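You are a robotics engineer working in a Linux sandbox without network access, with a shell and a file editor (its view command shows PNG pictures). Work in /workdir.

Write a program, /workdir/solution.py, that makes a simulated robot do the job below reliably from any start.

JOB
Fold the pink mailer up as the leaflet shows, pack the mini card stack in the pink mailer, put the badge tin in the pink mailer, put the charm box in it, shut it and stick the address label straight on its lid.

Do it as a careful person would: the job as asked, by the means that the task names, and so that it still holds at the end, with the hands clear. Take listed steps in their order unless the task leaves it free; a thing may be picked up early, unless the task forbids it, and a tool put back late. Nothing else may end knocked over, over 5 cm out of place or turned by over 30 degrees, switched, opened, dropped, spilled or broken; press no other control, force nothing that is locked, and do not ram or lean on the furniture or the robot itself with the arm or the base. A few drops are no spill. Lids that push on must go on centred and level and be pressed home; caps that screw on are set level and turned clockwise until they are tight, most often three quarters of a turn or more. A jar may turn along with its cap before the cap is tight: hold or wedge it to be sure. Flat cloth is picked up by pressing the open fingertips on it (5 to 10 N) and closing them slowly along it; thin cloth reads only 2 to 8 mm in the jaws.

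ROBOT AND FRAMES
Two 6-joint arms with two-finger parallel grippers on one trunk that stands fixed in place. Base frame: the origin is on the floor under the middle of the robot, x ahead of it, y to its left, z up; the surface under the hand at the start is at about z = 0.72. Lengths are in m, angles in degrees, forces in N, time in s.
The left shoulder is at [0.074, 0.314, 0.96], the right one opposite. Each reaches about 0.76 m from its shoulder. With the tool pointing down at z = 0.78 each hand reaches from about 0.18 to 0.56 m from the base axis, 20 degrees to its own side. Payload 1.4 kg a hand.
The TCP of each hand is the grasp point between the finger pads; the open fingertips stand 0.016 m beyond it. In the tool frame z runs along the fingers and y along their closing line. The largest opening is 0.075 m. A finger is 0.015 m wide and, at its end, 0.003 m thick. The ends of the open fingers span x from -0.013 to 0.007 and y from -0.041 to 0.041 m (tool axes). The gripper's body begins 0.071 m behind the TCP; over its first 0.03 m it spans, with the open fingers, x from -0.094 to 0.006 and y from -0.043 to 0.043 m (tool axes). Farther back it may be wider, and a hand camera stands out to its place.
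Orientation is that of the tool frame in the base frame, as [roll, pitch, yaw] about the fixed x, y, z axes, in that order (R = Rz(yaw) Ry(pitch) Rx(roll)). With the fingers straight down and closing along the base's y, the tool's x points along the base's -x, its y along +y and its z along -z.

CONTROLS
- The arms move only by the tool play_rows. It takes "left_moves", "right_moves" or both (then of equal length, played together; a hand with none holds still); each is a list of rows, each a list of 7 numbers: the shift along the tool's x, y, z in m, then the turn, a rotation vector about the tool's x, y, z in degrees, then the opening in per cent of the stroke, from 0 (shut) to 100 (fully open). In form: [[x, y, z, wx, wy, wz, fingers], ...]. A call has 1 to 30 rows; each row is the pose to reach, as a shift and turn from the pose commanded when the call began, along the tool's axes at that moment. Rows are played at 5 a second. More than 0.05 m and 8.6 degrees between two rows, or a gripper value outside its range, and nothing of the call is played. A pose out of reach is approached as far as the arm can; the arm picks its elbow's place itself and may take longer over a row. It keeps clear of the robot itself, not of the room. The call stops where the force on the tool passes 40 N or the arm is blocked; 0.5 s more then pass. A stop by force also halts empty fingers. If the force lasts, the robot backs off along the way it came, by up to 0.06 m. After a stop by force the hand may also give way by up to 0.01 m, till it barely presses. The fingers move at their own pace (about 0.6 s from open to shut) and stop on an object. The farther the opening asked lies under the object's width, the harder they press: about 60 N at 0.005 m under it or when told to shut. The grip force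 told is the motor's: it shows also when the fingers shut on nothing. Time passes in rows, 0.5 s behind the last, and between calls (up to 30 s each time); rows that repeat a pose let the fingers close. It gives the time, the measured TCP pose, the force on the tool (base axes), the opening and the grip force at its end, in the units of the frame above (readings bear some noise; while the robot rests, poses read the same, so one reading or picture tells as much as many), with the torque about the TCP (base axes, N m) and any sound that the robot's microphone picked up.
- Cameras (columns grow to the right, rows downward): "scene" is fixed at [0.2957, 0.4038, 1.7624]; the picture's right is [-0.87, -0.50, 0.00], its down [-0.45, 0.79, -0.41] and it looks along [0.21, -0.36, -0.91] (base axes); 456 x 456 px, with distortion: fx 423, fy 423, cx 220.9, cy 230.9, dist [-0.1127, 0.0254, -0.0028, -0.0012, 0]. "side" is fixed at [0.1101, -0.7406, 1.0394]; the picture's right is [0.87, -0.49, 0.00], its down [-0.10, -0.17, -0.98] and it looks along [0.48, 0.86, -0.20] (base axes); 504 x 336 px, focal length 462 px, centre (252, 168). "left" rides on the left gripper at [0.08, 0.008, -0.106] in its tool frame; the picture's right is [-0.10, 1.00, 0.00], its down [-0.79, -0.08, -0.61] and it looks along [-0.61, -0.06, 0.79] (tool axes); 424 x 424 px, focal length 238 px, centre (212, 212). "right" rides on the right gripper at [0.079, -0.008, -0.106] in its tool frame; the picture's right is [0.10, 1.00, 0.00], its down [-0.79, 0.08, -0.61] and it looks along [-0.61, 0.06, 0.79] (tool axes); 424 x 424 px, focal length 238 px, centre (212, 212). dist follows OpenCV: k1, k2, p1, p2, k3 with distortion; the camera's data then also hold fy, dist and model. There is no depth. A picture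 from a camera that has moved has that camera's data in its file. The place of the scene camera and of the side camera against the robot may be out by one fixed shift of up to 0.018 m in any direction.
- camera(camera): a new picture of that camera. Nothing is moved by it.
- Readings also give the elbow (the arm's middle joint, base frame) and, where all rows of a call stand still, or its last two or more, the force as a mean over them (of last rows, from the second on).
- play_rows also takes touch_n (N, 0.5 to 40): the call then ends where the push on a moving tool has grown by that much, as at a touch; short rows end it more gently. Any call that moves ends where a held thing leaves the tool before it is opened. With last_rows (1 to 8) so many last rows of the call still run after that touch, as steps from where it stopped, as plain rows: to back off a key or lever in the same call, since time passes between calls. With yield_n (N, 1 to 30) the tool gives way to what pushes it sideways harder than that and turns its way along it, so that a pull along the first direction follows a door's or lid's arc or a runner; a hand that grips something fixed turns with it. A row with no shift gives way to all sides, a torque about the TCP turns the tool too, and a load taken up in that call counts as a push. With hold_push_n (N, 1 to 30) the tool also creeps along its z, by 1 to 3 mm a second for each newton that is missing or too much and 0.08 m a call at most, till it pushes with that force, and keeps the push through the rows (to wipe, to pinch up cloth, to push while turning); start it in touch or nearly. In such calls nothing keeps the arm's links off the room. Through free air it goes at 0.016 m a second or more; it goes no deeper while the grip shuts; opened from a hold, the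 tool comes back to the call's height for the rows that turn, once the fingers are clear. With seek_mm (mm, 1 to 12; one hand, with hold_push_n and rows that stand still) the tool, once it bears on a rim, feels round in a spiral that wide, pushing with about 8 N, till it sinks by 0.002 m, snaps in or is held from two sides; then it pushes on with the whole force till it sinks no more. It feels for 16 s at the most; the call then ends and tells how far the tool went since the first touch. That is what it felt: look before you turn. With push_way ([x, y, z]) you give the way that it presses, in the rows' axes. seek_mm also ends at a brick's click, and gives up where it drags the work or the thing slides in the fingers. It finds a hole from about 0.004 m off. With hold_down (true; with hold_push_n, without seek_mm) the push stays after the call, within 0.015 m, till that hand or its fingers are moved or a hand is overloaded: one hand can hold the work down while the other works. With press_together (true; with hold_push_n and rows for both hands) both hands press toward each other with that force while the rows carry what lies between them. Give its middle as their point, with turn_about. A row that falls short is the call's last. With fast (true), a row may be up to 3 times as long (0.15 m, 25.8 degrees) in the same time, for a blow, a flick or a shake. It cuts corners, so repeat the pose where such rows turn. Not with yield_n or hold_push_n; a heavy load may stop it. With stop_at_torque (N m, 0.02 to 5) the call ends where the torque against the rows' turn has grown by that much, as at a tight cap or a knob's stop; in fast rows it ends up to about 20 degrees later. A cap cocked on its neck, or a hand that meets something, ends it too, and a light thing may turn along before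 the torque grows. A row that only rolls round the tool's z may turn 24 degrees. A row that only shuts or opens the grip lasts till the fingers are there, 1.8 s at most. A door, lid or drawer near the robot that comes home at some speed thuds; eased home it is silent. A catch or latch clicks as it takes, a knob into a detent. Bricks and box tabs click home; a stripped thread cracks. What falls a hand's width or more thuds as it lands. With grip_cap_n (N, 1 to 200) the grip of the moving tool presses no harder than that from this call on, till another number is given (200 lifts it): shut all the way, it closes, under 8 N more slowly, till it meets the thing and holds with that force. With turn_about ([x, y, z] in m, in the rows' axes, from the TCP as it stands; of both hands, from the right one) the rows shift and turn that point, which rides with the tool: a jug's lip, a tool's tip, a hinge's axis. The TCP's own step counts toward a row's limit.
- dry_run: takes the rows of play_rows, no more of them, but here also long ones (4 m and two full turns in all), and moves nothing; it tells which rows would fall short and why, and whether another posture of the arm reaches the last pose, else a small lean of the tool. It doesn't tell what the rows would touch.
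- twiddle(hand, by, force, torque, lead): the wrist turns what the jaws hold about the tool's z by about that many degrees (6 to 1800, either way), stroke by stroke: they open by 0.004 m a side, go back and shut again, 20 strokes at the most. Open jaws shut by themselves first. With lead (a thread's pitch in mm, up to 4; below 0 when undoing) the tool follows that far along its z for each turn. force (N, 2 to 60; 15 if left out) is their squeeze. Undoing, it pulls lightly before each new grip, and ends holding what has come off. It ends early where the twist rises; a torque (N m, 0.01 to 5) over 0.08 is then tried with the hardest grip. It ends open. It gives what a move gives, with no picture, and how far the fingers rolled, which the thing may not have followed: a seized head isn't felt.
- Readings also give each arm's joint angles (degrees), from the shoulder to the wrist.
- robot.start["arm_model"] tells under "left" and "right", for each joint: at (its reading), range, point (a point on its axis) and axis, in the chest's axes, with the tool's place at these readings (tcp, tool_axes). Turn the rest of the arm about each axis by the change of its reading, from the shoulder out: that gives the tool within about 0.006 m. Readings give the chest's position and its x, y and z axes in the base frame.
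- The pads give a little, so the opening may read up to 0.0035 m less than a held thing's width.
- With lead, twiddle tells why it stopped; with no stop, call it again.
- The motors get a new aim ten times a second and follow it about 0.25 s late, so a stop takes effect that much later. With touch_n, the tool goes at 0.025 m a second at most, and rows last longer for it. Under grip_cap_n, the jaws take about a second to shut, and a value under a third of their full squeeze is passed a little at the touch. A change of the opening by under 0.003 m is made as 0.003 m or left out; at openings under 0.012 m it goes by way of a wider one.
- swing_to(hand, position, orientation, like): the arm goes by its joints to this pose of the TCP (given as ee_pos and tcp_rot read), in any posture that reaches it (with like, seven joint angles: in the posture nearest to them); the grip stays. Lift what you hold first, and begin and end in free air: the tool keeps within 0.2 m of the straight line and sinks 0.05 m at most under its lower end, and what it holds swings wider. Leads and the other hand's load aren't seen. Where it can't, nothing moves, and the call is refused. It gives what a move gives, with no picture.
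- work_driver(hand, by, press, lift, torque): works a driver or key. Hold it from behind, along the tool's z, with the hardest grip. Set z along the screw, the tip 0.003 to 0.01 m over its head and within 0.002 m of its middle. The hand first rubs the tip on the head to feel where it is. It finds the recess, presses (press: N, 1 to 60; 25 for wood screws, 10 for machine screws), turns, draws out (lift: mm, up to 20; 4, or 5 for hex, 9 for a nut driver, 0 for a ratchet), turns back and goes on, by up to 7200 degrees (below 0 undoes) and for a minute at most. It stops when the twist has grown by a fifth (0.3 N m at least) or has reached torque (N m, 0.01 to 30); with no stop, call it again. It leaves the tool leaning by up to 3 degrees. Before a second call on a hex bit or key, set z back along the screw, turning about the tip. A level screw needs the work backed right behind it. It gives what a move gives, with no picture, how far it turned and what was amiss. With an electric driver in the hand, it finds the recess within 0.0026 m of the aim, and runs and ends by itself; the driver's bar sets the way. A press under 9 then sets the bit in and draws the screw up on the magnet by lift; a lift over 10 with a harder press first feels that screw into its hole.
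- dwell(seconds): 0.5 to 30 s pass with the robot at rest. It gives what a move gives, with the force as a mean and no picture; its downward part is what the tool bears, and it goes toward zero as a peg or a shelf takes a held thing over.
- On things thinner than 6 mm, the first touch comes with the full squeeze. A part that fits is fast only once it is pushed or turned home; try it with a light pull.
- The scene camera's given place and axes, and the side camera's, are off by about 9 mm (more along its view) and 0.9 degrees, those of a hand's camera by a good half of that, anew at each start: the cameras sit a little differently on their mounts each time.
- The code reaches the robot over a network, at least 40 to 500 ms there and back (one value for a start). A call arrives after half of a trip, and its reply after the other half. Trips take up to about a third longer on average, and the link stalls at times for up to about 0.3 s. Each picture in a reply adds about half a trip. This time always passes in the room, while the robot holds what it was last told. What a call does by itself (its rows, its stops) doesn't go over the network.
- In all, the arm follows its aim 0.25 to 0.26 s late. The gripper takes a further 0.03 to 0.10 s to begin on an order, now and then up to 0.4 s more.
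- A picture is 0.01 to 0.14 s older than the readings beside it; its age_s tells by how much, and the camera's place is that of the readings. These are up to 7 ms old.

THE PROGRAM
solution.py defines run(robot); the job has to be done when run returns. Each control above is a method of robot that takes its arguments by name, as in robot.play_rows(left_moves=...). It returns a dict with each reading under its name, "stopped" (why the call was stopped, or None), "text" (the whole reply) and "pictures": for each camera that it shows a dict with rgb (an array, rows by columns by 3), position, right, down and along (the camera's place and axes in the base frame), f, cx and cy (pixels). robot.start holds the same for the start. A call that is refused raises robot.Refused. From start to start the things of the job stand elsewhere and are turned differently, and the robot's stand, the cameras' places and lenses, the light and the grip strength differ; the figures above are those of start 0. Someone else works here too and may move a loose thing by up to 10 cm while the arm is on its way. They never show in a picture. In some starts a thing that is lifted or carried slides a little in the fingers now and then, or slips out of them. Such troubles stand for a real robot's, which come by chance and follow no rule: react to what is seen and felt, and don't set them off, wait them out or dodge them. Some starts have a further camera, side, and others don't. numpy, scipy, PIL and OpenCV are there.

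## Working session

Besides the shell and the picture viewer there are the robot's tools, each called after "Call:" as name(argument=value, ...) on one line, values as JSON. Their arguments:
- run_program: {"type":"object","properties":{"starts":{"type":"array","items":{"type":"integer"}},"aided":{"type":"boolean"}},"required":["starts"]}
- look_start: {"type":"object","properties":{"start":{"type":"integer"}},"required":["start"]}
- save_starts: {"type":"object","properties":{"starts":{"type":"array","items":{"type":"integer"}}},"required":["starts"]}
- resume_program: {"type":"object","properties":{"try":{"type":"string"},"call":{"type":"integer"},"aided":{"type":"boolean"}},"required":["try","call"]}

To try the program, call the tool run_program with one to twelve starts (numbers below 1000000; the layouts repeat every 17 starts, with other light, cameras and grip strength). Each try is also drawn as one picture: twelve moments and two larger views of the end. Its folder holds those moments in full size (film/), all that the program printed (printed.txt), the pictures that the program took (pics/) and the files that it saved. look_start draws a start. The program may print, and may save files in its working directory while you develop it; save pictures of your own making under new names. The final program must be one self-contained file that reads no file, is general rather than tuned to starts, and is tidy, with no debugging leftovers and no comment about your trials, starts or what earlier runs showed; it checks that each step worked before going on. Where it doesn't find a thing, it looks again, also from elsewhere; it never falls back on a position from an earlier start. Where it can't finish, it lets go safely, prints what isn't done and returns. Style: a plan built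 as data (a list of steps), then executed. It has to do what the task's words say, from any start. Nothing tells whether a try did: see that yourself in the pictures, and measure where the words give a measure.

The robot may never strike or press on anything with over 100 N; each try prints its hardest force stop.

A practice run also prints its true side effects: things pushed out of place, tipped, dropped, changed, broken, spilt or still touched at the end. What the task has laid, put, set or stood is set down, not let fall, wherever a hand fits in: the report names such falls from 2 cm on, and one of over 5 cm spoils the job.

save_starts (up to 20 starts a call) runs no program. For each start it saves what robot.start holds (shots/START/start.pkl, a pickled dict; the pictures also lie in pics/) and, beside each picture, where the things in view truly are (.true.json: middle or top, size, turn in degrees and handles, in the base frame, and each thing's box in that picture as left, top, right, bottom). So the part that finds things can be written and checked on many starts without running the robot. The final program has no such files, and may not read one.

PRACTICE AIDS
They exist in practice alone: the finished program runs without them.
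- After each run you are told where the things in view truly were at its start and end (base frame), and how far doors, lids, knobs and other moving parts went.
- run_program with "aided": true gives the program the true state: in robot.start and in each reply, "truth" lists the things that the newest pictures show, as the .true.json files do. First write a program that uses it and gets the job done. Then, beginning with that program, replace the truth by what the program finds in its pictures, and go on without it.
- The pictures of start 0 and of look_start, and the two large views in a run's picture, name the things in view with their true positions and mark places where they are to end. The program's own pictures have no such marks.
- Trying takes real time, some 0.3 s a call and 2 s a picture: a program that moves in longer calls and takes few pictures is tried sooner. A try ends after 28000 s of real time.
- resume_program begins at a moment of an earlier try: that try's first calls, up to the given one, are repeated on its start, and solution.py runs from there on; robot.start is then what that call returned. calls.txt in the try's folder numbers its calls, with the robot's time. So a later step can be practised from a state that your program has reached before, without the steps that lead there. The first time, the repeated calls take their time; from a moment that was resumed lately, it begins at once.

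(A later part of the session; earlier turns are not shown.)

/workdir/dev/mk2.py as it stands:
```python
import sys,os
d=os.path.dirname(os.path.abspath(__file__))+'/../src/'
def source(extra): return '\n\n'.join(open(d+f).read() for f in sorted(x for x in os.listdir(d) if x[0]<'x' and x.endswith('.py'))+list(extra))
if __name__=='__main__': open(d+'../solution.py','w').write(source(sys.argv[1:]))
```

```bash
cd /workdir; sed -n 1,380p src/f_fold.py
```

```text
# ---------------------------------------------------------------- folding

Work = namedtuple("Work", "effort side stages pin mailer")
EASY, HARD = 35.0, 90.0
ASKEW, SQUARE = flat_pose(395, -65, 30), flat_pose(400, -50, 4)


def settled(angle, seconds=0.0):
    """The angle that a crease springs back to after it was held at this one."""
    return max(angle - 7, 0) * (0.63 - 0.13 * np.exp(-seconds / 12))


def resistance(panel, angle, rest):
    """The moment that it takes to fold a panel to an angle from the one that it rests at."""
    outline = PANELS[panel].outline
    return np.ptp(outline[outline[:, 0] == 0, 1]) * np.clip((angle - rest) / (0.6 * rest + 10), 0, 1.05)


def chain(side, outer=0.0, top=0.0, inner=0.0):
    """Hinge angles of a side's outer wall, wall top and inner wall."""
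    return {f"{SIDE[side]} outer wall": outer, f"{SIDE[side]} wall top": top, f"{SIDE[side]} inner wall": inner}


def fingertip(finger=0, opening=0.0):
    """The end of one finger (+1 or -1 along the closing line) or of both, in the tool's frame."""
    return FINGERTIP + vec(0, finger * (opening / 2 + 1.5), 0)


def touching(attitudes, frame, panel, out, along, edge):
    """Poses in which the shut fingers lie against a panel's outer face with their tips at a spot, and how far off the face these are.

    Fingers that meet the panel's free edge first do so as far from their tips as the spot lies from that edge.
    """
    if edge:
        axis = attitudes[:, :3, 2] @ frame[:3, :3]
        slant = np.clip(atan(-axis[:, 2], -axis[:, 0]), 0, 90) * (axis[:, 2] < 0)
        out = out + (PANELS[panel].outline[:, 0].max() - out) * (1 - cos(slant)) + 4 * sin(slant)
    poses = placed(attitudes, (frame @ shift(out, along))[..., :3, 3])
    centres, radii = gripper_balls(0, 0)
    own = BEHIND_TIP[:len(radii)] < 65
    local = apply(inv(frame) @ poses, centres[own])
    offs = np.where(beside(panel, local) < radii[own], radii[own] + local[..., 2], 0).clip(0)
    off, webs = offs.max(-1), centres[own, 0] < -10
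    return shift(*np.outer(-frame[:3, 2], off + CARD / 2)) @ poses, np.where(offs[:, webs].max(-1) > offs[:, ~webs].max(-1), np.inf, off)


def skimming(attitudes, point, finger=0, opening=0.0):
    """Poses with a fingertip over this point and the finger's lowest part at its height."""
    poses = placed(attitudes, point, fingertip(finger, opening))
    centres, radii = gripper_balls(opening, 0)
    end = (BEHIND_TIP[:len(radii)] < 12) & (finger * centres[:, 1] >= 0)
    return shift(z=point[2] - (apply(poses, centres[end])[..., 2] - radii[end]).min(-1)) @ poses


def aside(mailer, side, poses):
    """A cost that keeps a hand's body on its own side of the mailer."""
    return np.maximum(200 - side * apply(inv(mailer.pose) @ poses, vec(-30, 0, -130))[..., 1], 0) / 100


def lying(mailer):
    return {name: frame for name, frame in mailer.frames().items() if frame[2, 2] > cos(4) and frame[2, 3] < TABLE + 12}


def off_card(mailer, poses):
    """An infinite cost for poses in which the fingertips are not well on a panel that lies on the table."""
    off = np.min([beside(name, apply(inv(frame) @ poses, FINGERTIP)) for name, frame in lying(mailer).items()], axis=0)
    return np.where(off > -6, np.inf, 0)


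def pinning(mailer, spots, force):
    """A stage in which the shut fingers pin the card to the table at one of some spots, given in the mailer's frame."""
    attitudes = flat_pose(0, 0, heading_of(mailer.pose), 0) @ ATTITUDES[-ATTITUDES[:, 2, 2] > cos(50)]
    down = np.concatenate([skimming(attitudes, apply(mailer.pose, vec(*spot, CARD))) for spot in spots])
    return Stage(down, 0, mailer, tuple(lying(mailer)), off_card(mailer, down) + 8 * (1 + down[:, 2, 2]), wrench(-force * UP), ALONE)


def pinning_base(mailer, spots, force=20.0):
    """Like `pinning`, but the nearer to the middle of the base, the better."""
    pin = pinning(mailer, spots, force)
    return pin._replace(cost=pin.cost + ((apply(inv(mailer.pose) @ pin.poses, FINGERTIP)[:, :2] / (16, 28)) ** 2).sum(1))


def gripping(frame, out, along, tilt, flip):
    """Poses that grip a panel with the fingertips at a spot, from its free edge, turned by `tilt` in its plane."""
    return frame @ shift(out, along) @ turn(2, tilt) @ turn(1, -90) @ turn(2, 90 * flip) @ shift(*-FINGERTIP)


def gripping_front(mailer, side, force=16.0):
    """A stage in which the fingers keep the front wall upright and press the mailer down by it."""
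    along, tilt, flip = grid(-side * vec(-30, 26, 40, 54), range(-60, 61, 10), (1, -1))
    state = mailer.folded({"front wall": 88})
    return Stage(gripping(state.frames()["front wall"], 42, along, tilt, flip), 44, state, ("front wall",),
                 (tilt / 40) ** 2 + (along / 30) ** 2, wrench(-force * UP), ALONE)


def meeting(mailer, pin):
    """The poses of a hold, moved along with the panel that it is on to where that stands."""
    panel = (*pin.touches, "base")[0]
    return mailer.frames()[panel] @ inv(pin.mailer.frames()[panel]) @ pin.poses


def standoff(mailer, pin):
    """Where a hand sets out from to hold the mailer."""
    return meeting(mailer, pin) @ shift(z=-70 if pin.opening else -60)


def holding(cell, side, pin, work):
    """Of the ways in which a hand can hold the mailer, one that leaves room for the other hand's coming work."""
    pin = pin._replace(cost=pin.cost + 3 * aside(cell.mailer, side, pin.poses))
    stages = [pin, Stage(standoff(cell.mailer, pin), pin.opening, cell.mailer, other=ALONE)]
    stages += [pin._replace(poses=stage.mailer.pose @ inv(pin.mailer.pose) @ pin.poses, mailer=stage.mailer, other=posture(cell, -side, stage))
               for stage in work[::-1]]
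    return cell.choose(side, stages)[0]


def posture(cell, side, stage):
    return cell.arms[side].solve(stage.poses)[0], stage.opening, stage.force


def plan_work(cell, side, stages, alike=0, pins=None):
    """Choose one hand's way through some stages and, if it is to do so, how the other hand holds the mailer meanwhile."""
    stages, pin = [stage._replace(other=ALONE) for stage in stages], None
    for _ in range(2):
        way = picks(stages, cell.thread(side, stages, alike))
        effort = cell.effort
        if pins is None:
            break
        pin = holding(cell, -side, pins, way)
        effort += cell.effort
        if cell.effort < 16:
            break
        stages = [stage._replace(other=posture(cell, -side, pin)) for stage in stages]
    return Work(effort, side, way, pin, cell.mailer)


def easiest(planner, options):
    """Some work, planned with whichever of these options makes it easiest; None if none makes it possible."""
    works = []
    for option in options:
        with suppress(Trouble):
            works.append(planner(option))
        if works and works[-1].effort < EASY:
            break
    return min(works, key=lambda work: work.effort, default=None)


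def following(cell, stages, planned):
    """Stages moved along with the mailer, which stood at `planned` when they were made."""
    motion = cell.mailer.pose @ inv(planned.pose)
    if np.linalg.norm(apply(motion, planned.pose[:3, 3]) - planned.pose[:3, 3]) > 20 or abs(heading_of(motion)) > 8:
        raise Trouble("the mailer has moved")
    return [stage._replace(poses=motion @ stage.poses, mailer=stage.mailer.folded({}, motion @ stage.mailer.pose)) for stage in stages]


def hold(cell, side, stage):
    """Come down on the mailer along the fingers, shut them and stay pressed on it."""
    cell.travel(side, standoff(cell.mailer, stage), stage.opening)
    look(cell, side)
    met, down = meeting(cell.mailer, stage), following(cell, [stage], stage.mailer)[0]
    rows = cell.track(side, [Way(shift(z=8) @ met)], 12)
    rows += cell.track(side, [Way(met)] + [Way(None, 0)] * 4 * bool(stage.opening) + [Way(down.poses), Way(None, None, stage.force)], 4, rows)
    cell.play({side: rows})
    cell.mailer = cell.mailer.folded({panel: stage.mailer.angles[panel] for panel in stage.touches[:1]})


def lift_off(cell, side, opening=None, distance=60):
    """Take the push away, open the fingers and back off, as nearly along them as there is room."""
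    arm = cell.arms[side]
    if opening:
        cell.move(side, Way(None), Way(None, opening), rest=1, grip_cap_n=200)
    swerves = np.stack(grid((0, -0.4, 0.4), (0, -0.4, 0.4), (0, 0.6, 3)), 1)
    ways, cost = distance * unit(swerves - arm.target[:3, 2]), np.minimum(np.linalg.norm(swerves, axis=1), 1) * 8
    for share in (0.2, 0.5, 1):
        joints, room = arm.solve(shift(*share * ways.T) @ arm.target)
        short = np.minimum([room - 3, *cell.margins(side, joints, Stage(None, arm.grip, cell.mailer)).values()], 0)
        cost += (short ** 2).sum(0) / 4 + 1000 * (room < 0)
    cell.move(side, Way(None), Way(shift(*ways[cost.argmin()]) @ arm.target), pace=15)


def reach(cell, work):
    """Bring a hand to the start of its work; gives the stages, fitted to where the mailer is then seen."""
    cell.travel(work.side, following(cell, work.stages, work.mailer)[0].poses, work.stages[0].opening)
    look(cell, work.side)
    return following(cell, work.stages, work.mailer)


def begin(cell, work):
    """Like `reach`, after the other hand has taken hold of the mailer or has made room."""
    cell.park(work.side if work.pin else -work.side)
    if work.pin:
        hold(cell, -work.side, work.pin)
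    return reach(cell, work)


def review(cell, side, *choices):
    """See from above, with a hand's camera, what some work has come to; the other hand makes room unless it holds the mailer."""
    if not cell.arms[-side].force.any():
        cell.park(-side)
    try:
        cell.travel(side, overlooking(cell, side, apply(cell.mailer.pose, vec(0, 0, 50)), (230, 270, 310), cell.mailer.pose[:3, :3] @ vec(0.25, 0, -1)))
    except Trouble:
        cell.park(side)
        side = None
    look(cell, side, choices)


def between(start, goal, share):
    """A pose on the table part of the way from one to another."""
    return flat_pose(*(start + (goal - start) * share)[:2, 3], heading_of(start) + wrap(heading_of(goal) - heading_of(start)) * share)


def remoteness(start, goal):
    """How far one pose on the table is from another, counting a degree as three millimetres."""
    return np.linalg.norm(np.r_[(goal - start)[:2, 3], 3 * wrap(heading_of(goal) - heading_of(start))])


def drawn(mailer, spot, goal):
    """How near to a goal one pull at a spot brings the flat mailer; off its middle, a pull also turns it."""
    lever = np.subtract(spot, (53, 0))
    spin = vec(-lever[1], lever[0]) / (lever @ lever + 21000)
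    rates = np.vstack([np.eye(2) + np.outer((spot[1], -spot[0]), spin), 3 * np.degrees(spin)])
    wanted = inv(mailer.pose) @ goal
    pull = np.linalg.lstsq(rates, np.r_[wanted[:2, 3], 3 * heading_of(wanted)], rcond=None)[0]
    return mailer.pose @ flat_pose(*rates @ pull * (1, 1, 1 / 3) * min(1, 70 / np.linalg.norm(pull)), z=0)


def dragging(mailer, spot, goal):
    """Stages in which the shut fingertips press on the card and draw it along; they slip on it by most of its way."""
    pull = apply(inv(mailer.pose) @ goal, vec(*spot, 0)) - vec(*spot, 0)
    down = pinning(mailer, [spot - 0.4 * pull[:2]], 4.0)
    way, stages = mailer.pose[:3, :3] @ (1.8 * pull + 6 * unit(pull)), []
    for share in (0, 0.5, 1):
        state, poses = mailer.folded({}, between(mailer.pose, goal, share)), shift(*share * way) @ down.poses
        stages.append(down._replace(poses=poses, mailer=state, cost=3 * down.cost + (off_card(state, poses) if share == 1 else 0)))
    above = [stage._replace(poses=shift(z=height) @ stage.poses, force=FREE, cost=0.0)
             for stage, height in ((stages[0], 60), (stages[0], 8), (stages[0], 0), (stages[-1], 60))]
    return above[:3] + stages + above[3:]


def towing(mailer, goal):
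    """Stages in which the fingers take the standing front wall and carry the mailer by it."""
    along, tilt, flip = grid((-40, -25, 25, 40), range(-45, 46, 15), (1, -1))
    stages = []
    for share, out, opening, lift in ((0, 95, 40, 0), (0, 40, 40, 0), (0, 40, 0, 0), (0, 40, 0, 3), (0.5, 40, 0, 3), (1, 40, 0, 3),
                                      (1, 40, 0, 0), (1, 40, 40, 0), (1, 95, 40, 0)):
        state = mailer.folded({}, between(mailer.pose, goal, share))
        poses = shift(z=lift) @ gripping(state.frames()["front wall"], out, along, tilt, flip)
        stages.append(Stage(poses, opening, state, ("front wall",), (tilt / 45) ** 2 + (along / 40) ** 2 / 3))
    return stages


def next_stroke(cell, goal):
    """The work that brings the mailer nearest to a goal in one go; None if there is none that brings it much nearer."""
    mailer, far = cell.mailer, remoteness(cell.mailer.pose, goal)
    if mailer.angles["front wall"] > 60:
        strokes = [(None, between(mailer.pose, goal, share * min(1, 200 / far))) for share in (1, 0.6, 0.3)]
    else:
        spots = [(0, 0), (83, 0), (165, 0), (235, 0)] + [(0, side * y) for side in SIDE for y in (60, 120, 180)]
        strokes = [(spot, between(mailer.pose, drawn(mailer, spot, goal), share)) for spot in spots for share in (1, 0.6)]
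    crowded = crowding(cell, mailer)
    left = [remoteness(aim, goal) + max(crowding(cell, mailer.folded({}, aim)) - crowded - 25, 0) / 4 for _, aim in strokes]
    best, least = None, far - 8
    for remains, (spot, aim) in sorted(zip(left, strokes), key=lambda pair: pair[0]):
        for side in SIDE if remains < least else ():
            with suppress(Trouble):
                stages = dragging(mailer, spot, aim) if spot else towing(mailer, aim)
                work = plan_work(cell, side, stages, len(stages) - 1)
                cost = remains + work.effort / 3 + np.linalg.norm((cell.arms[side].target - work.stages[0].poses)[:3, 3]) / 100
                best, least = (work, cost) if cost < least else (best, least)
    return best


def slide(cell, goal):
    """Bring the mailer as near to a place on the table as the hands can, stroke by stroke."""
    for _ in range(10):
        say("   slide", round(remoteness(cell.mailer.pose, goal)), six_of(inv(goal) @ cell.mailer.pose)[[0, 1, 5]])
        work = remoteness(cell.mailer.pose, goal) > 20 and next_stroke(cell, goal)
        if not work:
            return
        stages = begin(cell, work)
        rows = cell.track(work.side, ways_of(stages[1:2]), 12)
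        rows += cell.track(work.side, ways_of(stages[2:4]), 4, rows)
        rows += cell.track(work.side, ways_of(stages[4:]), 10, rows)
        cell.play({work.side: rows})
        cell.mailer = stages[-1].mailer
        look(cell, work.side, moved=40)


def crowding(cell, mailer):
    """A cost for the mailer's being too near other things, or over the table's edge."""
    corners = np.concatenate([apply(frame, np.c_[outline, np.zeros(len(outline))]) for name, frame in mailer.frames().items()
                              for ends in [PANELS[name].outline] for outline in (ends, (ends + np.roll(ends, 1, 0)) / 2)])
    gaps = [block.distance(corners).min() - (35 if name == "address label" else 15) for name, block in cell.blocks.items()]
    worked = [mailer.point(name, 70, 0) for name in ("front wall", "left inner wall", "right inner wall")]
    gaps.append(apply(inv(cell.places["table's edge"]), worked)[:, 0].min() - 10)
    return (np.minimum(gaps, 0) ** 2).sum() / 4


def good_places(cell, best):
    """Places that the mailer has room in, those first that are nearest to the best one and to where it is."""
    poses = flat_pose(*grid(range(325, 446, 15), range(-230, 91, 20), range(-20, 41, 5)))
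    costs = np.array([(remoteness(best, pose) / 25) ** 2 + remoteness(cell.mailer.pose, pose) / 40
                      + crowding(cell, cell.mailer.folded({}, pose)) for pose in poses])
    chosen = []
    for i in np.argsort(costs):
        if costs[i] < costs.min() + 45 and all(remoteness(pose, poses[i]) > 32 for pose in chosen):
            chosen.append(poses[i])
    return chosen


def bring_to(cell, station):
    cell.station = station
    slide(cell, good_places(cell, station)[0])


def arranged(cell, planner, sides):
    """Some work, planned; if the arms cannot do it well where the mailer stands, it is first slid to where they can."""
    mailer, work = cell.mailer, easiest(planner, sides)
    best, least = None, work.effort - EASY if work else np.inf
    for pose in good_places(cell, cell.station)[:40] if least > HARD - EASY else ():
        cell.mailer = mailer.folded({}, pose)
        elsewhere = easiest(planner, sides)
        if elsewhere and elsewhere.effort < least:
            best, least = pose, elsewhere.effort
        if least < EASY:
            break
    cell.mailer = mailer
    if best is not None:
        slide(cell, best)
        work = easiest(planner, sides)
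    if work is None:
        raise Trouble("the arms cannot get at the work")
    return work


def eased(cell, work, hinge, seconds):
    """Keep a panel at the end of its way for a while; gives the stages that let it spring back, and where it will rest."""
    cell.wait(seconds)
    rest = settled(work[-1].mailer.angles[hinge], seconds + 2)
    back = [(stage, stage.mailer.angles[hinge]) for stage in work[-2::-1] if stage.mailer.angles[hinge] > rest - 14]
    return [stage._replace(force=stage.force * np.clip((angle - rest) / (angle - settled(angle)), 0, 1)) for stage, angle in back], rest


def prying(mailer, panel, alongs, pin, rock=32, dip=2):
    """Stages in which one finger pins the card behind a crease while the other grips the panel's edge and takes it up."""
    reach, start = PANELS[panel].outline[:, 0].max(), mailer.angles[panel]
    hinge = mailer.folded({panel: 0}).frames()[panel]
    fin, along, nod = grid((90, -90), alongs, range(-40, 41, 10))
    behind = min(OPEN - reach - 1, 16)

    def stage(tilt, gripped=False, height=0.0, force=pin, share=1.0):
        angle = start + max(tilt, 0) * (1 + behind / reach) * gripped
        width = reach * cos(angle - tilt) + behind * cos(tilt) - 3 if gripped else OPEN
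        pivot = hinge @ shift(-behind, along, CARD / 2 + height)
        poses = pivot @ turn(1, -tilt) @ shift(width / 2 + 3, 0, 6 * np.abs(sin(nod))) @ turn(0, nod) @ attitude(fin) @ shift(*-FINGERTIP)
        load = wrench(-force * UP, share * (pivot[:, :3, 3] - apply(poses, FINGERTIP)))
        return Stage(poses, reach * cos(start) - 7 if gripped else OPEN, mailer.folded({panel: angle}), (panel, PANELS[panel].parent),
                     np.abs(nod) / 30, load)

    return ([stage(-2, height=height, force=0) for height in (45, 18, 0)] + [stage(-2, share=0), stage(-dip, True, share=0.6)]
            + [stage(tilt, True) for tilt in (rock / 2, rock)] + [stage(rock), stage(rock / 2, height=25, force=0)])


def level(cell, side, stage):
    """Press both open fingertips down; tells how the planned poses must be moved to lie as the fingers found the work."""
    arm, correction = cell.arms[side], np.eye(4)
    ends = [fingertip(finger, stage.opening) for finger in (1, -1)]
    for _ in range(2):
        cell.move(side, Way(correction @ stage.poses, None, stage.force), pace=4)
        planned = apply(stage.poses, ends)
        rise = apply(arm.pose, ends)[:, 2] - planned[:, 2]
        line = planned[0] - planned[1]
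        tilt = unit(np.cross(line, UP)) * atan(rise[0] - rise[1], np.linalg.norm(line))
        correction = shift(z=rise.mean()) @ about(planned.mean(0), pose_of(np.r_[0, 0, 0, tilt]))
        say("   level", rise)
    return correction


def pry(cell, panel, sides, alongs, least, squeeze, pin, rock=34, pace=9, tries=6):
    """Pry a flat panel up, again and again, until it stays open by an angle."""
```

```bash
cd /workdir; sed -n 381,710p src/f_fold.py
```

```text
    side = arranged(cell, lambda side: plan_work(cell, side, prying(cell.mailer, panel, alongs, pin, rock), 8), sides).side
    cell.park(-side)
    variant = cell.thread(side, prying(cell.mailer, panel, alongs, pin, rock), 8)
    cell.travel(side, picks(prying(cell.mailer, panel, alongs, pin, rock), variant)[0].poses, OPEN)
    before, dip = 0, 2
    for attempt in range(tries + 1):
        cell.follow(side, picks(prying(cell.mailer, panel, alongs, pin, rock), variant)[1:2], pace=12)
        look(cell, side, [span(panel, 0, 35)] * (attempt > 0))
        if cell.mailer.angles[panel] >= least or attempt == tries:
            break
        if attempt and cell.mailer.angles[panel] < before + 3:
            pin, squeeze, dip = min(pin + 3, 22), min(squeeze + 3, 15), min(dip + 1, 4)
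        before = cell.mailer.angles[panel]
        work = picks(prying(cell.mailer, panel, alongs, pin, rock, dip), variant)
        cell.follow(side, work[2:3], pace=5)
        correction = level(cell, side, work[3])
        work = [stage._replace(poses=correction @ stage.poses) for stage in work]
        cell.follow(side, work[3:4], pace=5)
        cell.move(side, Way(None, work[4].opening, work[4].force), pace=9, grip_cap_n=squeeze)
        cell.trace("in %.0f %.0f" % (work[4].opening, squeeze), side)
        cell.follow(side, work[5:7], pace=pace, fast=pace > 9, rest=1)
        cell.trace("up", side, SIDE[side])
        cell.follow(side, work[7:8], pace=3, grip_cap_n=200)
        cell.follow(side, work[8:], pace=12)
    cell.follow(side, picks(prying(cell.mailer, panel, alongs, pin, rock), variant)[:1], pace=15)


def paging(mailer, side, top):
    """Stages that take the lid by a wing and turn it over like a page; the card may swivel in the fingers.

    On the way back the wing is bent outward, so that it will not stand in the side wall's way.
    """
    wall, wing = "back wall", f"{SIDE[side]} lid wing"
    tilt, bend, flip = grid(range(-50, 51, 10), range(0, 50, 8), (1, -1))
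    start, ajar = mailer.angles[wall], mailer.angles[wing]

    def stage(angle, opening=0.0, least=0.0):
        state = mailer.folded({wall: angle, "lid": 0, wing: least})
        poses = gripping(state.frames()["lid"] @ PANELS[wing].hinge @ turn(1, -bend - least), 28, -side * 52, side * tilt, flip)
        return Stage(poses, opening, state, (wing, "lid"), (bend / (4 if least else 25)) ** 2 + (tilt / 50) ** 2)

    taken = stage(start, 24)._replace(mailer=mailer)
    entry = placed(taken.poses, mailer.point(wing, 60, -side * 56) + vec(0, 0, max(20 - ajar, 0) / 3))
    return ([taken._replace(poses=shift(z=30) @ entry, touches=()), taken._replace(poses=entry), taken]
            + [stage(angle, 0, -FLATTEN * np.interp(angle, (96, top), (0, 1))) for angle in np.linspace(start, top, 13)]
            + [stage(angle, 0, -FLATTEN * share) for angle, share in ((106, 0.75), (86, 0.5), (66, 0.2))])


FLATTEN = 30


def raise_back_wall(cell, side, top=128):
    wall, spots = "back wall", [(x, -side * 55) for x in (-38, -26)]
    work = begin(cell, arranged(cell, lambda side: plan_work(cell, side, paging(cell.mailer, side, top), 3, pinning_base(cell.mailer, spots, 22)), [side]))
    cell.follow(side, work[:3], pace=7)
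    cell.trace("at", side, SIDE[side])
    cell.move(side, Way(None, 0), rest=1, grip_cap_n=200)
    cell.trace("grip", side, "scene")
    cell.follow(side, work[3:9], pace=14)
    cell.trace("turn", side, "scene")
    cell.follow(side, work[9:16], pace=12)
    cell.wait(15)
    cell.trace("flat", side, "scene")
    cell.follow(side, work[16:], pace=12)
    cell.trace("back", side, "scene")
    cell.mailer = work[-1].mailer
    lift_off(cell, side, 50)
    lift_off(cell, -side)
    review(cell, side, span(wall, 0, 90))


def swinging(mailer, top):
    """Stages in which the fingers grip the front wall from its top edge and swing it up, pressing the mailer down by it."""
    wall, rest = "front wall", mailer.angles["front wall"]
    along, tilt, flip = grid((-68, -50, -32, 32, 50, 68), range(-70, 71, 10), (1, -1))
    start = max(rest, 36)

    def stage(angle, opening=0.0, force=4.0):
        state = mailer.folded({wall: angle})
        poses = gripping(state.frames()[wall], 44, along, tilt, flip)
        return Stage(poses, opening, state, (wall, "left front ear", "right front ear"), (tilt / 60) ** 2 + (along / 60) ** 2, wrench(-force * UP))

    around = stage(start, 30 + 1.1 * (start - rest), 0)._replace(mailer=mailer)
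    return [around._replace(poses=around.poses @ shift(z=-55)), around] + [stage(angle) for angle in np.linspace(start, top, 9)]


def swing_front_wall(cell, top=105, seconds=6):
    planned = arranged(cell, lambda side: plan_work(cell, side, swinging(cell.mailer, top), 10), (RIGHT, LEFT))
    side, work = planned.side, begin(cell, planned)
    cell.follow(side, work[:2], pace=6)
    cell.trace("at", side, SIDE[side])
    cell.move(side, Way(None, 0), rest=1, grip_cap_n=200)
    cell.trace("grip", side, "scene")
    cell.follow(side, work[2:], pace=9)
    cell.trace("turn", side, "scene")
    back, rest = eased(cell, work[2:], "front wall", seconds)
    cell.follow(side, back, pace=12)
    cell.mailer = cell.mailer.folded({"front wall": rest})
    lift_off(cell, side, 34)
    review(cell, side, span("front wall", 0, 90))


def pushing(state, side, panel, spot, rest, lengthwise=0.0, edge=False, attitudes=ATTITUDES):
    """A stage in which the shut fingers push a panel round from its outer face, and with a force toward its hinge."""
    frame = state.frames()[panel]
    poses, off = touching(flat_pose(0, 0, heading_of(state.pose), 0) @ attitudes, frame, panel, *spot, edge)
    force = frame[:3, :3] @ vec(-lengthwise, 0, resistance(panel, state.angles[panel], rest) / spot[0])
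    return Stage(poses, 0, state, (), np.where(off > 17, np.inf, (off / 7) ** 2 + aside(state, side, poses)), wrench(force))


def straddling(state, point, toward, lean, opening, touches, nods, finger=1):
    """A stage with the leading (1) or the trailing (-1) fingertip at a point; the hand may nod about the line through both."""
    nod, flip = grid(nods, (90, -90))
    poses = shift(*point) @ turn(2, heading_of(state.pose) + toward) @ turn(1, -lean) @ shift(-finger * opening / 2, 0, 5 * np.abs(sin(nod))) @ turn(0, nod) @ attitude(flip)
    return Stage(poses @ shift(*-FINGERTIP), opening, state, touches, (nod / 40) ** 2)


def coming_up(mailer, stage, away):
    """Two stages that bring the fingers in beside where they begin to push."""
    return [Stage(shift(*away) @ stage.poses @ shift(z=-back), 0, mailer) for back in (60, 0)]


def from_side(side, towards, leans):
    """Closely spaced attitudes, in which a hand finds a way under a low panel."""
    fin, toward, lean = grid(range(-50, 31, 8), towards, leans)
    return attitude(side * fin, -side * toward, lean)


def carrying_over(mailer, side, end, top, weights=()):
    """Stages in which the shut fingers get behind the front or the back wall and carry it over the base.

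    Toward the end the lid may lean on the hand that holds the base.
    """
    wall = f"{END[end]} wall"
    rest, stages = mailer.angles[wall], []
    path = [(angle, 0) for angle in np.linspace(rest + 2, top, max(int((top - rest) / 13) + 1, 2))]
    for angle, weight in path + [(top + weight / 2, weight) for weight in weights]:
        state = mailer.folded({wall: angle, "lid": mailer.angles["lid"] - max(angle - 122, 0) * (end == BACK)})
        if end == FRONT:
            spot = 49, -side * np.interp(angle, (45, 90), (60, 40))
            push = pushing(state, side, wall, spot, rest, np.interp(angle, (45, 70), (1.5, 0)), True)
        else:
            attitudes = from_side(side, range(105, 156, 5), range(42, 78, 5)) if angle < 80 else ATTITUDES
            push = pushing(state, side, wall, (np.interp(angle, (70, 110), (56, 48)), side * 60), rest, attitudes=attitudes)
        down = weight * unit(state.frames()[wall][:3, 2] - UP)
        stages.append(push._replace(force=push.force + wrench(down), cost=push.cost + 2 * (weight - push.poses[:, :3, 2] @ down)))
    return coming_up(mailer, stages[0], 16 * end * mailer.pose[:3, 0]) + stages


def chain_angles(mailer, side):
    return [mailer.angles[name] for name in chain(side)]


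def raising(mailer, side):
    """Stages in which the shut fingers get under a side's flat walls, while the mailer is lifted, and push them up."""
    outer, _, inner = chain(side)
    push = []
    for angle in np.linspace(25, 86, 6):
        state = mailer.folded({outer: angle})
        force = wrench(state.frames()[outer][:3, 2] * resistance(outer, angle, 0) / 112)
        attitudes = from_side(side, range(35, 91, 5), range(54, 83, 4)) if angle < 30 else ATTITUDES
        push.append(pushing(state, side, inner, (42, side * 22), 0, attitudes=attitudes)._replace(force=force))
    lifted = mailer.folded({}, shift(z=LIFT) @ mailer.pose)
    return [Stage(push[0].poses @ shift(z=-60), 0, mailer), Stage(push[0].poses, 0, lifted)] + push


def raise_side(cell, side):
    outer, _, inner = chain(side)
    work, holder = on_side(cell, side, raising, 2), cell.arms[-side]
    down, wall = Way(holder.target, None, holder.force), cell.mailer.frames()["front wall"]
    cell.move(-side, Way(None), Way(shift(z=LIFT) @ wall @ turn(1, 12) @ inv(wall) @ down.pose), pace=8)
    cell.trace("lifted", -side, SIDE[side])
    cell.follow(side, work[:2], pace=9)
    cell.trace("under", side, "scene")
    rows = cell.track(-side, [Way(shift(z=10) @ down.pose)], 8)
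    cell.play({-side: rows + cell.track(-side, [Way(down.pose), down], 4, rows)})
    cell.trace("down", -side, "scene")
    cell.follow(side, work[2:], pace=9)
    cell.trace("up", side, "scene")
    back, rest = eased(cell, work[2:], outer, 4)
    cell.follow(side, back, pace=12)
    cell.mailer = cell.mailer.folded({outer: rest})
    lift_off(cell, side)
    review(cell, side, span(outer, 0, 70))


LIFT = 75.0
ROLL = ((10, 9, 28, 36, 28, 2.5, 0.5), (35, 9, 28, 36, 28, 2, 2), (60, 9, 27, 35, 16, 1.5, 3), (85, 9, 25, 28, 0, 1.5, 4),
        (102, 16, 24, 22, 0, 1.5, 5), (106, 38, 28, 14, 0, 1, 4), (103, 62, 35, 5, 0, 1, 3), (97, 83, 40, 0, 0, 0, 2))


def rolling(mailer, side):
    """Stages in which one finger pushes a side's inner wall over the ears, the other gets behind the outer wall, and both pinch.

    The finger pushes near the wall top, so that this is folded first, and then slides toward the free edge.
    """
    outer, _, inner = chain(side)
    raised, tipped, bent = chain_angles(mailer, side)
    touches = carried_by(outer) + [f"{SIDE[side]} {end} ear" for end in END.values()]

    def stage(top, bend, out, lean, slack, inward, down, angle=90):
        state = mailer.folded(chain(side, angle, max(top, tipped), max(bend, bent)))
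        point = state.point(inner, out, side * 16, -CARD / 2)
        behind = (OUTER_HINGE + CARD / 2 - side * apply(inv(mailer.pose), point)[1]) / cos(lean) + slack
        poses = straddling(state, point, -side * 90, lean, max(behind, 12 if angle < 90 else 0), touches, range(-52, 53, 4))
        return poses._replace(force=wrench(-side * inward * mailer.pose[:3, 1] - down * UP))

    push = [stage(0, 0, np.interp(angle + tipped + bent, (40, 85), (50, 28)), 38, 28, 1.5 * share, 0, angle)
            for share in (0, 0.35, 0.7, 1) for angle in [raised + share * (89 - raised)]]
    clear = shift(*-16 * mailer.frames()[inner][:3, 2]) @ push[0].poses
    return [Stage(clear @ shift(z=-back), push[0].opening, mailer) for back in (50, 0)] + push + [stage(*values) for values in ROLL]


def on_side(cell, side, stages, alike):
    """Begin some work on one side of the mailer, with the other hand on the front wall; that may be there already."""
    def planner(side):
        pin = gripping_front(cell.mailer, side)
        return plan_work(cell, side, stages(pin.mailer, side), alike, pin)

    if cell.arms[-side].force.any():
        with suppress(Trouble):
            work = stages(cell.mailer, side)
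            work = picks(work, cell.thread(side, work, alike))
            return reach(cell, Work(cell.effort, side, work, None, cell.mailer))
        lift_off(cell, -side, 34)
    return begin(cell, arranged(cell, planner, [side]))


def straightening(mailer, side):
    return carrying_over(mailer, side, BACK, 91)


def straighten_back(cell, side):
    """Push the back wall upright: while it leans, its ears stand too high for the wall tops."""
    cell.mailer = cell.mailer.folded({"back wall": min(cell.mailer.angles["back wall"], 82)})
    work = on_side(cell, side, straightening, 2)
    cell.follow(side, work[:2], pace=9)
    cell.follow(side, work[2:], pace=6, rest=3)
    cell.trace("upright", side, "scene")
    cell.follow(side, [stage._replace(force=FREE) for stage in work[-2::-1]], pace=9)
    cell.mailer = cell.mailer.folded({"back wall": 86})


def roll_in(cell, side):
    work = on_side(cell, side, rolling, 2)
    cell.sounds = []
    cell.follow(side, work[:2], pace=9)
    cell.trace("in", side, SIDE[side])
    cell.follow(side, work[2:6], pace=8)
    cell.trace("roll", side, "scene")
    for stage in work[6:]:
        cell.follow(side, [stage], pace=4, grip_cap_n=200)
        cell.trace("roll", side, "scene")
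    for squeeze, down in ((12, 2), (12, 12), (12, 22), (60, 22)):
        if not cell.sounds:
            cell.move(side, Way(None, 0, wrench(-down * UP)), rest=5, grip_cap_n=squeeze)
            cell.trace("pinch", side, "scene")
    if cell.sounds:
        cell.locked.add(side)
    cell.mailer = cell.mailer.folded(chain(side, 90, 90, 90) if cell.sounds else chain(side, 50, 30, 72))
    cell.move(side, Way(None), Way(None, 26), rest=1, grip_cap_n=200)
    cell.trace("open", side, SIDE[side])
    lift_off(cell, side)
    lift_off(cell, -side, 34)
    review(cell, side, *walls_in_doubt(side) * (side not in cell.locked))


def walls_in_doubt(side):
    outer, top, inner = chain(side)
    return [[chain(side, 90, 90, 90)] + [chain(side, *angles) for angles in zip(*grid(range(0, 71, 5), (0, 30), (0, 35, 72)))],
            span(outer, 0, 90), span(inner, 0, 100)]


def stepwise(cell, side, stages, **options):
    if not STEP: return cell.follow(side, stages, **options)
    for stage in stages:
        cell.follow(side, [stage], **options); cell.trace("F%.1f" % np.linalg.norm(stage.force[:3]), side, "scene")


STEP = 0
WEIGHTS = (3, 8, 14)


def carry_over(cell, end, top=141, seconds=30):
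    wall = f"{END[end]} wall"
    spots = vec((12, 20), (12, 42), (24, 25), (24, 48), (33, 52))
    planned = arranged(cell, lambda side: plan_work(cell, side, carrying_over(cell.mailer, side, end, top, WEIGHTS), 2,
                                                    pinning_base(cell.mailer, spots * (-end, -side))), (end, -end))
    side, work = planned.side, begin(cell, planned)
    cell.follow(side, work[:2], pace=9)
    cell.trace("in", side)
    cell.follow(side, work[2:-len(WEIGHTS)], pace=8)
    cell.trace("over", side, "scene")
    for stage in work[-len(WEIGHTS):]:
        cell.follow(side, [stage], pace=8)
        cell.trace("bear", side, "scene")
    back, rest = eased(cell, work, wall, seconds)
    cell.trace("held", side, "scene")
    cell.follow(side, back, pace=12)
    cell.mailer = cell.mailer.folded({wall: rest})
    lift_off(cell, side)
    lift_off(cell, -side)
    review(cell, side, span(wall, 40, 100))


def turning_in(mailer, side, flap, spot, top):
    """Stages in which the shut fingers push an ear or a wing round toward the inside."""
    rest = mailer.angles[flap]
    push = [pushing(mailer.folded({flap: angle}), side, flap, spot, rest) for angle in np.linspace(rest + 2, top, int((top - rest) / 16) + 2)]
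    return coming_up(mailer, push[0], -14 * mailer.frames()[flap][:3, 2] + 4 * UP) + push


def fold_ear(cell, side, end, top=153, seconds=8):
    ear, spots = f"{SIDE[side]} {END[end]} ear", [(x, -side * y) for x in (-16, 0, 16) for y in (15, 42)]
    work = begin(cell, arranged(cell, lambda side: plan_work(cell, side, turning_in(cell.mailer, side, ear, (34, -side * end * 17), top), 2,
                                                             pinning_base(cell.mailer, spots, 22)), [side]))
    cell.follow(side, work[:2], pace=9)
    cell.trace("in", side, SIDE[side])
    stepwise(cell, side, work[2:], pace=9)
    back, rest = eased(cell, work, ear, seconds)
    cell.trace("held", side, "scene")
    cell.follow(side, back, pace=12)
    cell.mailer = cell.mailer.folded({ear: rest})
    lift_off(cell, side)
    lift_off(cell, -side)
    review(cell, side, span(f"{END[end]} wall", 60, 95), span(ear, 0, 110))
```

```bash
cd /workdir; cat src/e_things.py; cat dev/loc2.py
```

```text
# ---------------------------------------------------------------- seeing the other things

Face = namedtuple("Face", "colours points outward sides", defaults=((1, -1),))
Thing = namedtuple("Thing", "faces size centre ranges")


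def rim(corners, height, closed=True):
    """Points along an outline that runs anticlockwise, and their outward directions."""
    corners = np.array(corners, float)
    lines = list(zip(corners, np.roll(corners, -1, 0)))[:len(corners) - 1 + closed]
    gap = sum(np.linalg.norm(b - a) for a, b in lines) / 36
    spots = [(*(a + (b - a) * (k + 0.5) / n), height, *(unit(b - a)[::-1] * (1, -1)), 0)
             for a, b in lines for n in [max(round(np.linalg.norm(b - a) / gap), 1)] for k in range(n)]
    return np.split(np.array(spots), 2, axis=1)


def oblong(length, width, x=0.0):
    return [(x + a * length / 2, b * width / 2) for a, b in ((-1, -1), (1, -1), (1, 1), (-1, 1))]


def disc(diameter):
    return [(cos(angle) * diameter / 2, sin(angle) * diameter / 2) for angle in range(0, 360, 15)]


MAT_TOP, FEEDER_TOP, ITEM_HEIGHT = 6.0, 75.0, 16.0
LABEL_LENGTH, LABEL_WIDTH = 78.0, 54.0
ANYWHERE = (330, 650, 90)
THINGS = {
    "mat": Thing([Face(("blue",), *rim(oblong(280, 180), MAT_TOP))], (280, 180, MAT_TOP), 0, ANYWHERE),
    "address label": Thing([Face(("white", "paper"), *rim(oblong(LABEL_LENGTH, LABEL_WIDTH), FEEDER_TOP)),
                            Face(("slate",), *rim([(-8, -59), (104, -59), (104, 59), (-8, 59)], FEEDER_TOP, False), (1, 0))],
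                           (144, 118, FEEDER_TOP), 32, ANYWHERE),
    "leaflet": Thing([Face(("paper", "white", "red"), *rim([(50, 210), (0, 210), (0, -210), (50, -210)], 4, False), (1, 0)),
                      Face(("wood",), *rim([(0, 210), (0, -210)], 4, False), (-1, 1))], (160, 420, 300), 80, (220, 400, 25)),
    "table's edge": Thing([Face(("wood", "pink", "blue"), *rim([(0, 300), (0, -300)], 0, False))], (0, 0, 0), 0, (330, 0, 15)),
    "mini card stack": Thing([Face(("white", "paper", "teal"), *rim(oblong(85, 54), MAT_TOP + 11))],
                             (85, 54, MAT_TOP + ITEM_HEIGHT), 0, (220, 220, 90)),
    "badge tin": Thing([Face(("yellow",), *rim(disc(42), MAT_TOP + ITEM_HEIGHT))], (52, 52, MAT_TOP + ITEM_HEIGHT), 0, (220, 220, 0)),
    "charm box": Thing([Face(("purple", "lilac"), *rim(oblong(62, 42), MAT_TOP + 9))], (62, 42, MAT_TOP + ITEM_HEIGHT), 0, (220, 220, 90))}
ITEMS = ("mini card stack", "badge tin", "charm box")


def likeness(picture, colours):
    """How surely each pixel has one of these colours rather than another one that there is to see."""
    apart = np.log(cv2.GaussianBlur(picture.rgb, (0, 0), 0.5) / picture.cast + 8)[..., None, :] - np.log(np.add(list(COLOURS.values()), 8))
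    light = apart.mean(-1)
    squares = ((apart - light[..., None]) ** 2).sum(-1) / 0.12 ** 2 + (light / 0.35) ** 2
    odds = np.exp(squares.min(-1, keepdims=True) - squares)
    return np.where(picture.covered, 0.3, odds @ np.isin(list(COLOURS), colours) / odds.sum(-1)).astype(np.float32)


def locate(picture, thing, near, ranges):
    """Where a picture shows a thing, within ranges of x, y and heading from a pose; None if it is not made out there."""
    images = [likeness(picture, face.colours) for face in thing.faces]
    radius = max(np.linalg.norm(thing.faces[0].points[:, :2], axis=1))
    pixel = np.linalg.norm(picture.eye - near[:3, 3]) / picture.focal[0]
    steps = np.geomspace(min(radius / 4, 16), pixel / 5, 5)

    def template(step):
        depth = np.clip(step, 1.6 * pixel, None) + 1.5
        return [(image, np.concatenate([face.points - depth * face.outward, face.points + depth * face.outward]),
                 np.repeat(face.sides, len(face.points)) / len(face.points)) for image, face in zip(images, thing.faces)]

    pose = scan(picture, near, ranges, steps, radius, template)
    picture.rating = min(picture.at(image, picture.project(apply(pose, points))) @ weights for image, points, weights in template(pixel))
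    return pose if picture.rating > 0.4 else None


def note_place(cell, name, pose):
    thing = THINGS[name]
    if name in ITEMS and "mat" in cell.blocks:
        on_mat = cell.blocks["mat"].distance(vec(*pose[:2, 3], TABLE + 1)) < 0
        pose = flat_pose(*pose[:2, 3], heading_of(pose), TABLE - MAT_TOP * (not on_mat))
    cell.places[name] = pose
    if thing.size[2]:
        cell.blocks[name] = Block(pose @ shift(thing.centre, 0, thing.size[2] / 2), thing.size)


def survey(cell, picture, names):
    """Find things in a picture of the whole table; tells which of them it does not show."""
    missing = []
    for name in names:
        thing, middle = THINGS[name], flat_pose({"leaflet": 740, "table's edge": 150}.get(name, 450), 0, 0)
        areas = [(middle, thing.ranges)]
        if name in ITEMS:
            areas = [(cell.places.get("mat", middle), thing.ranges), (middle @ shift(y=150), (250, 420, thing.ranges[2]))]
        pose = next((pose for area in areas for pose in [locate(picture, thing, *area)] if pose is not None), None)
        if pose is None:
            missing.append(name)
        else:
            note_place(cell, name, pose)
    return missing


def seek(cell, names):
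    """Find things on the table, from as many places as it takes."""
    for picture in overviews(cell):
        names = survey(cell, picture, names)
        if not names:
            return
    raise Trouble(f"the {names[0]} is not seen")


def find_everything(cell):
    seek(cell, list(THINGS))
    calibrate(cell)
    seek(cell, list(THINGS))
"""python3 dev/loc2.py START file... [k=v]: run src on the mock; film -> v/a.png"""
import sys,os; sys.path.insert(0,os.path.dirname(__file__))
from sim import *
from mk2 import source
def program(start,*files):
    os.makedirs('/tmp/l_start%s'%start,exist_ok=True); os.chdir('/tmp/l_start%s'%start)
    G={'__name__':'sol'}; open('sol.py','w').write(source(files)); exec(compile(source(files),'/tmp/l_start%s/sol.py'%start,'exec'),G); G['say']=print; return G
def report(s): print('near',s.near,'hits',sorted(set((a[0]+a.split('_',1)[1],b) for a,b in s.hits if not(a.split('_')[1][0]=='f' and a[-1]=='0' and b.replace('_',' ') in list(PAN)+['table']))))
if __name__=='__main__':
    kw={a.split('=')[0]:eval(a.split('=',1)[1]) for a in sys.argv if '=' in a}; film=kw.pop('film',1); eye=kw.pop('eye',None); win=kw.pop('win',None); over=kw.pop('G',{}); log=kw.pop('log',None)
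    s=Sim(int(sys.argv[1])%17,**kw); G=program(sys.argv[1],*[a for a in sys.argv[2:] if '=' not in a]); G.update(over); s.filming=film; s.log=log
    if eye: s.eye=eye
    try: G['run'](s)
    finally:
        report(s)
        if s.film: s.sheet(HERE+'/../v/a.png',s.film[int(win[0]/film):int(win[1]/film)] if win else None)
```

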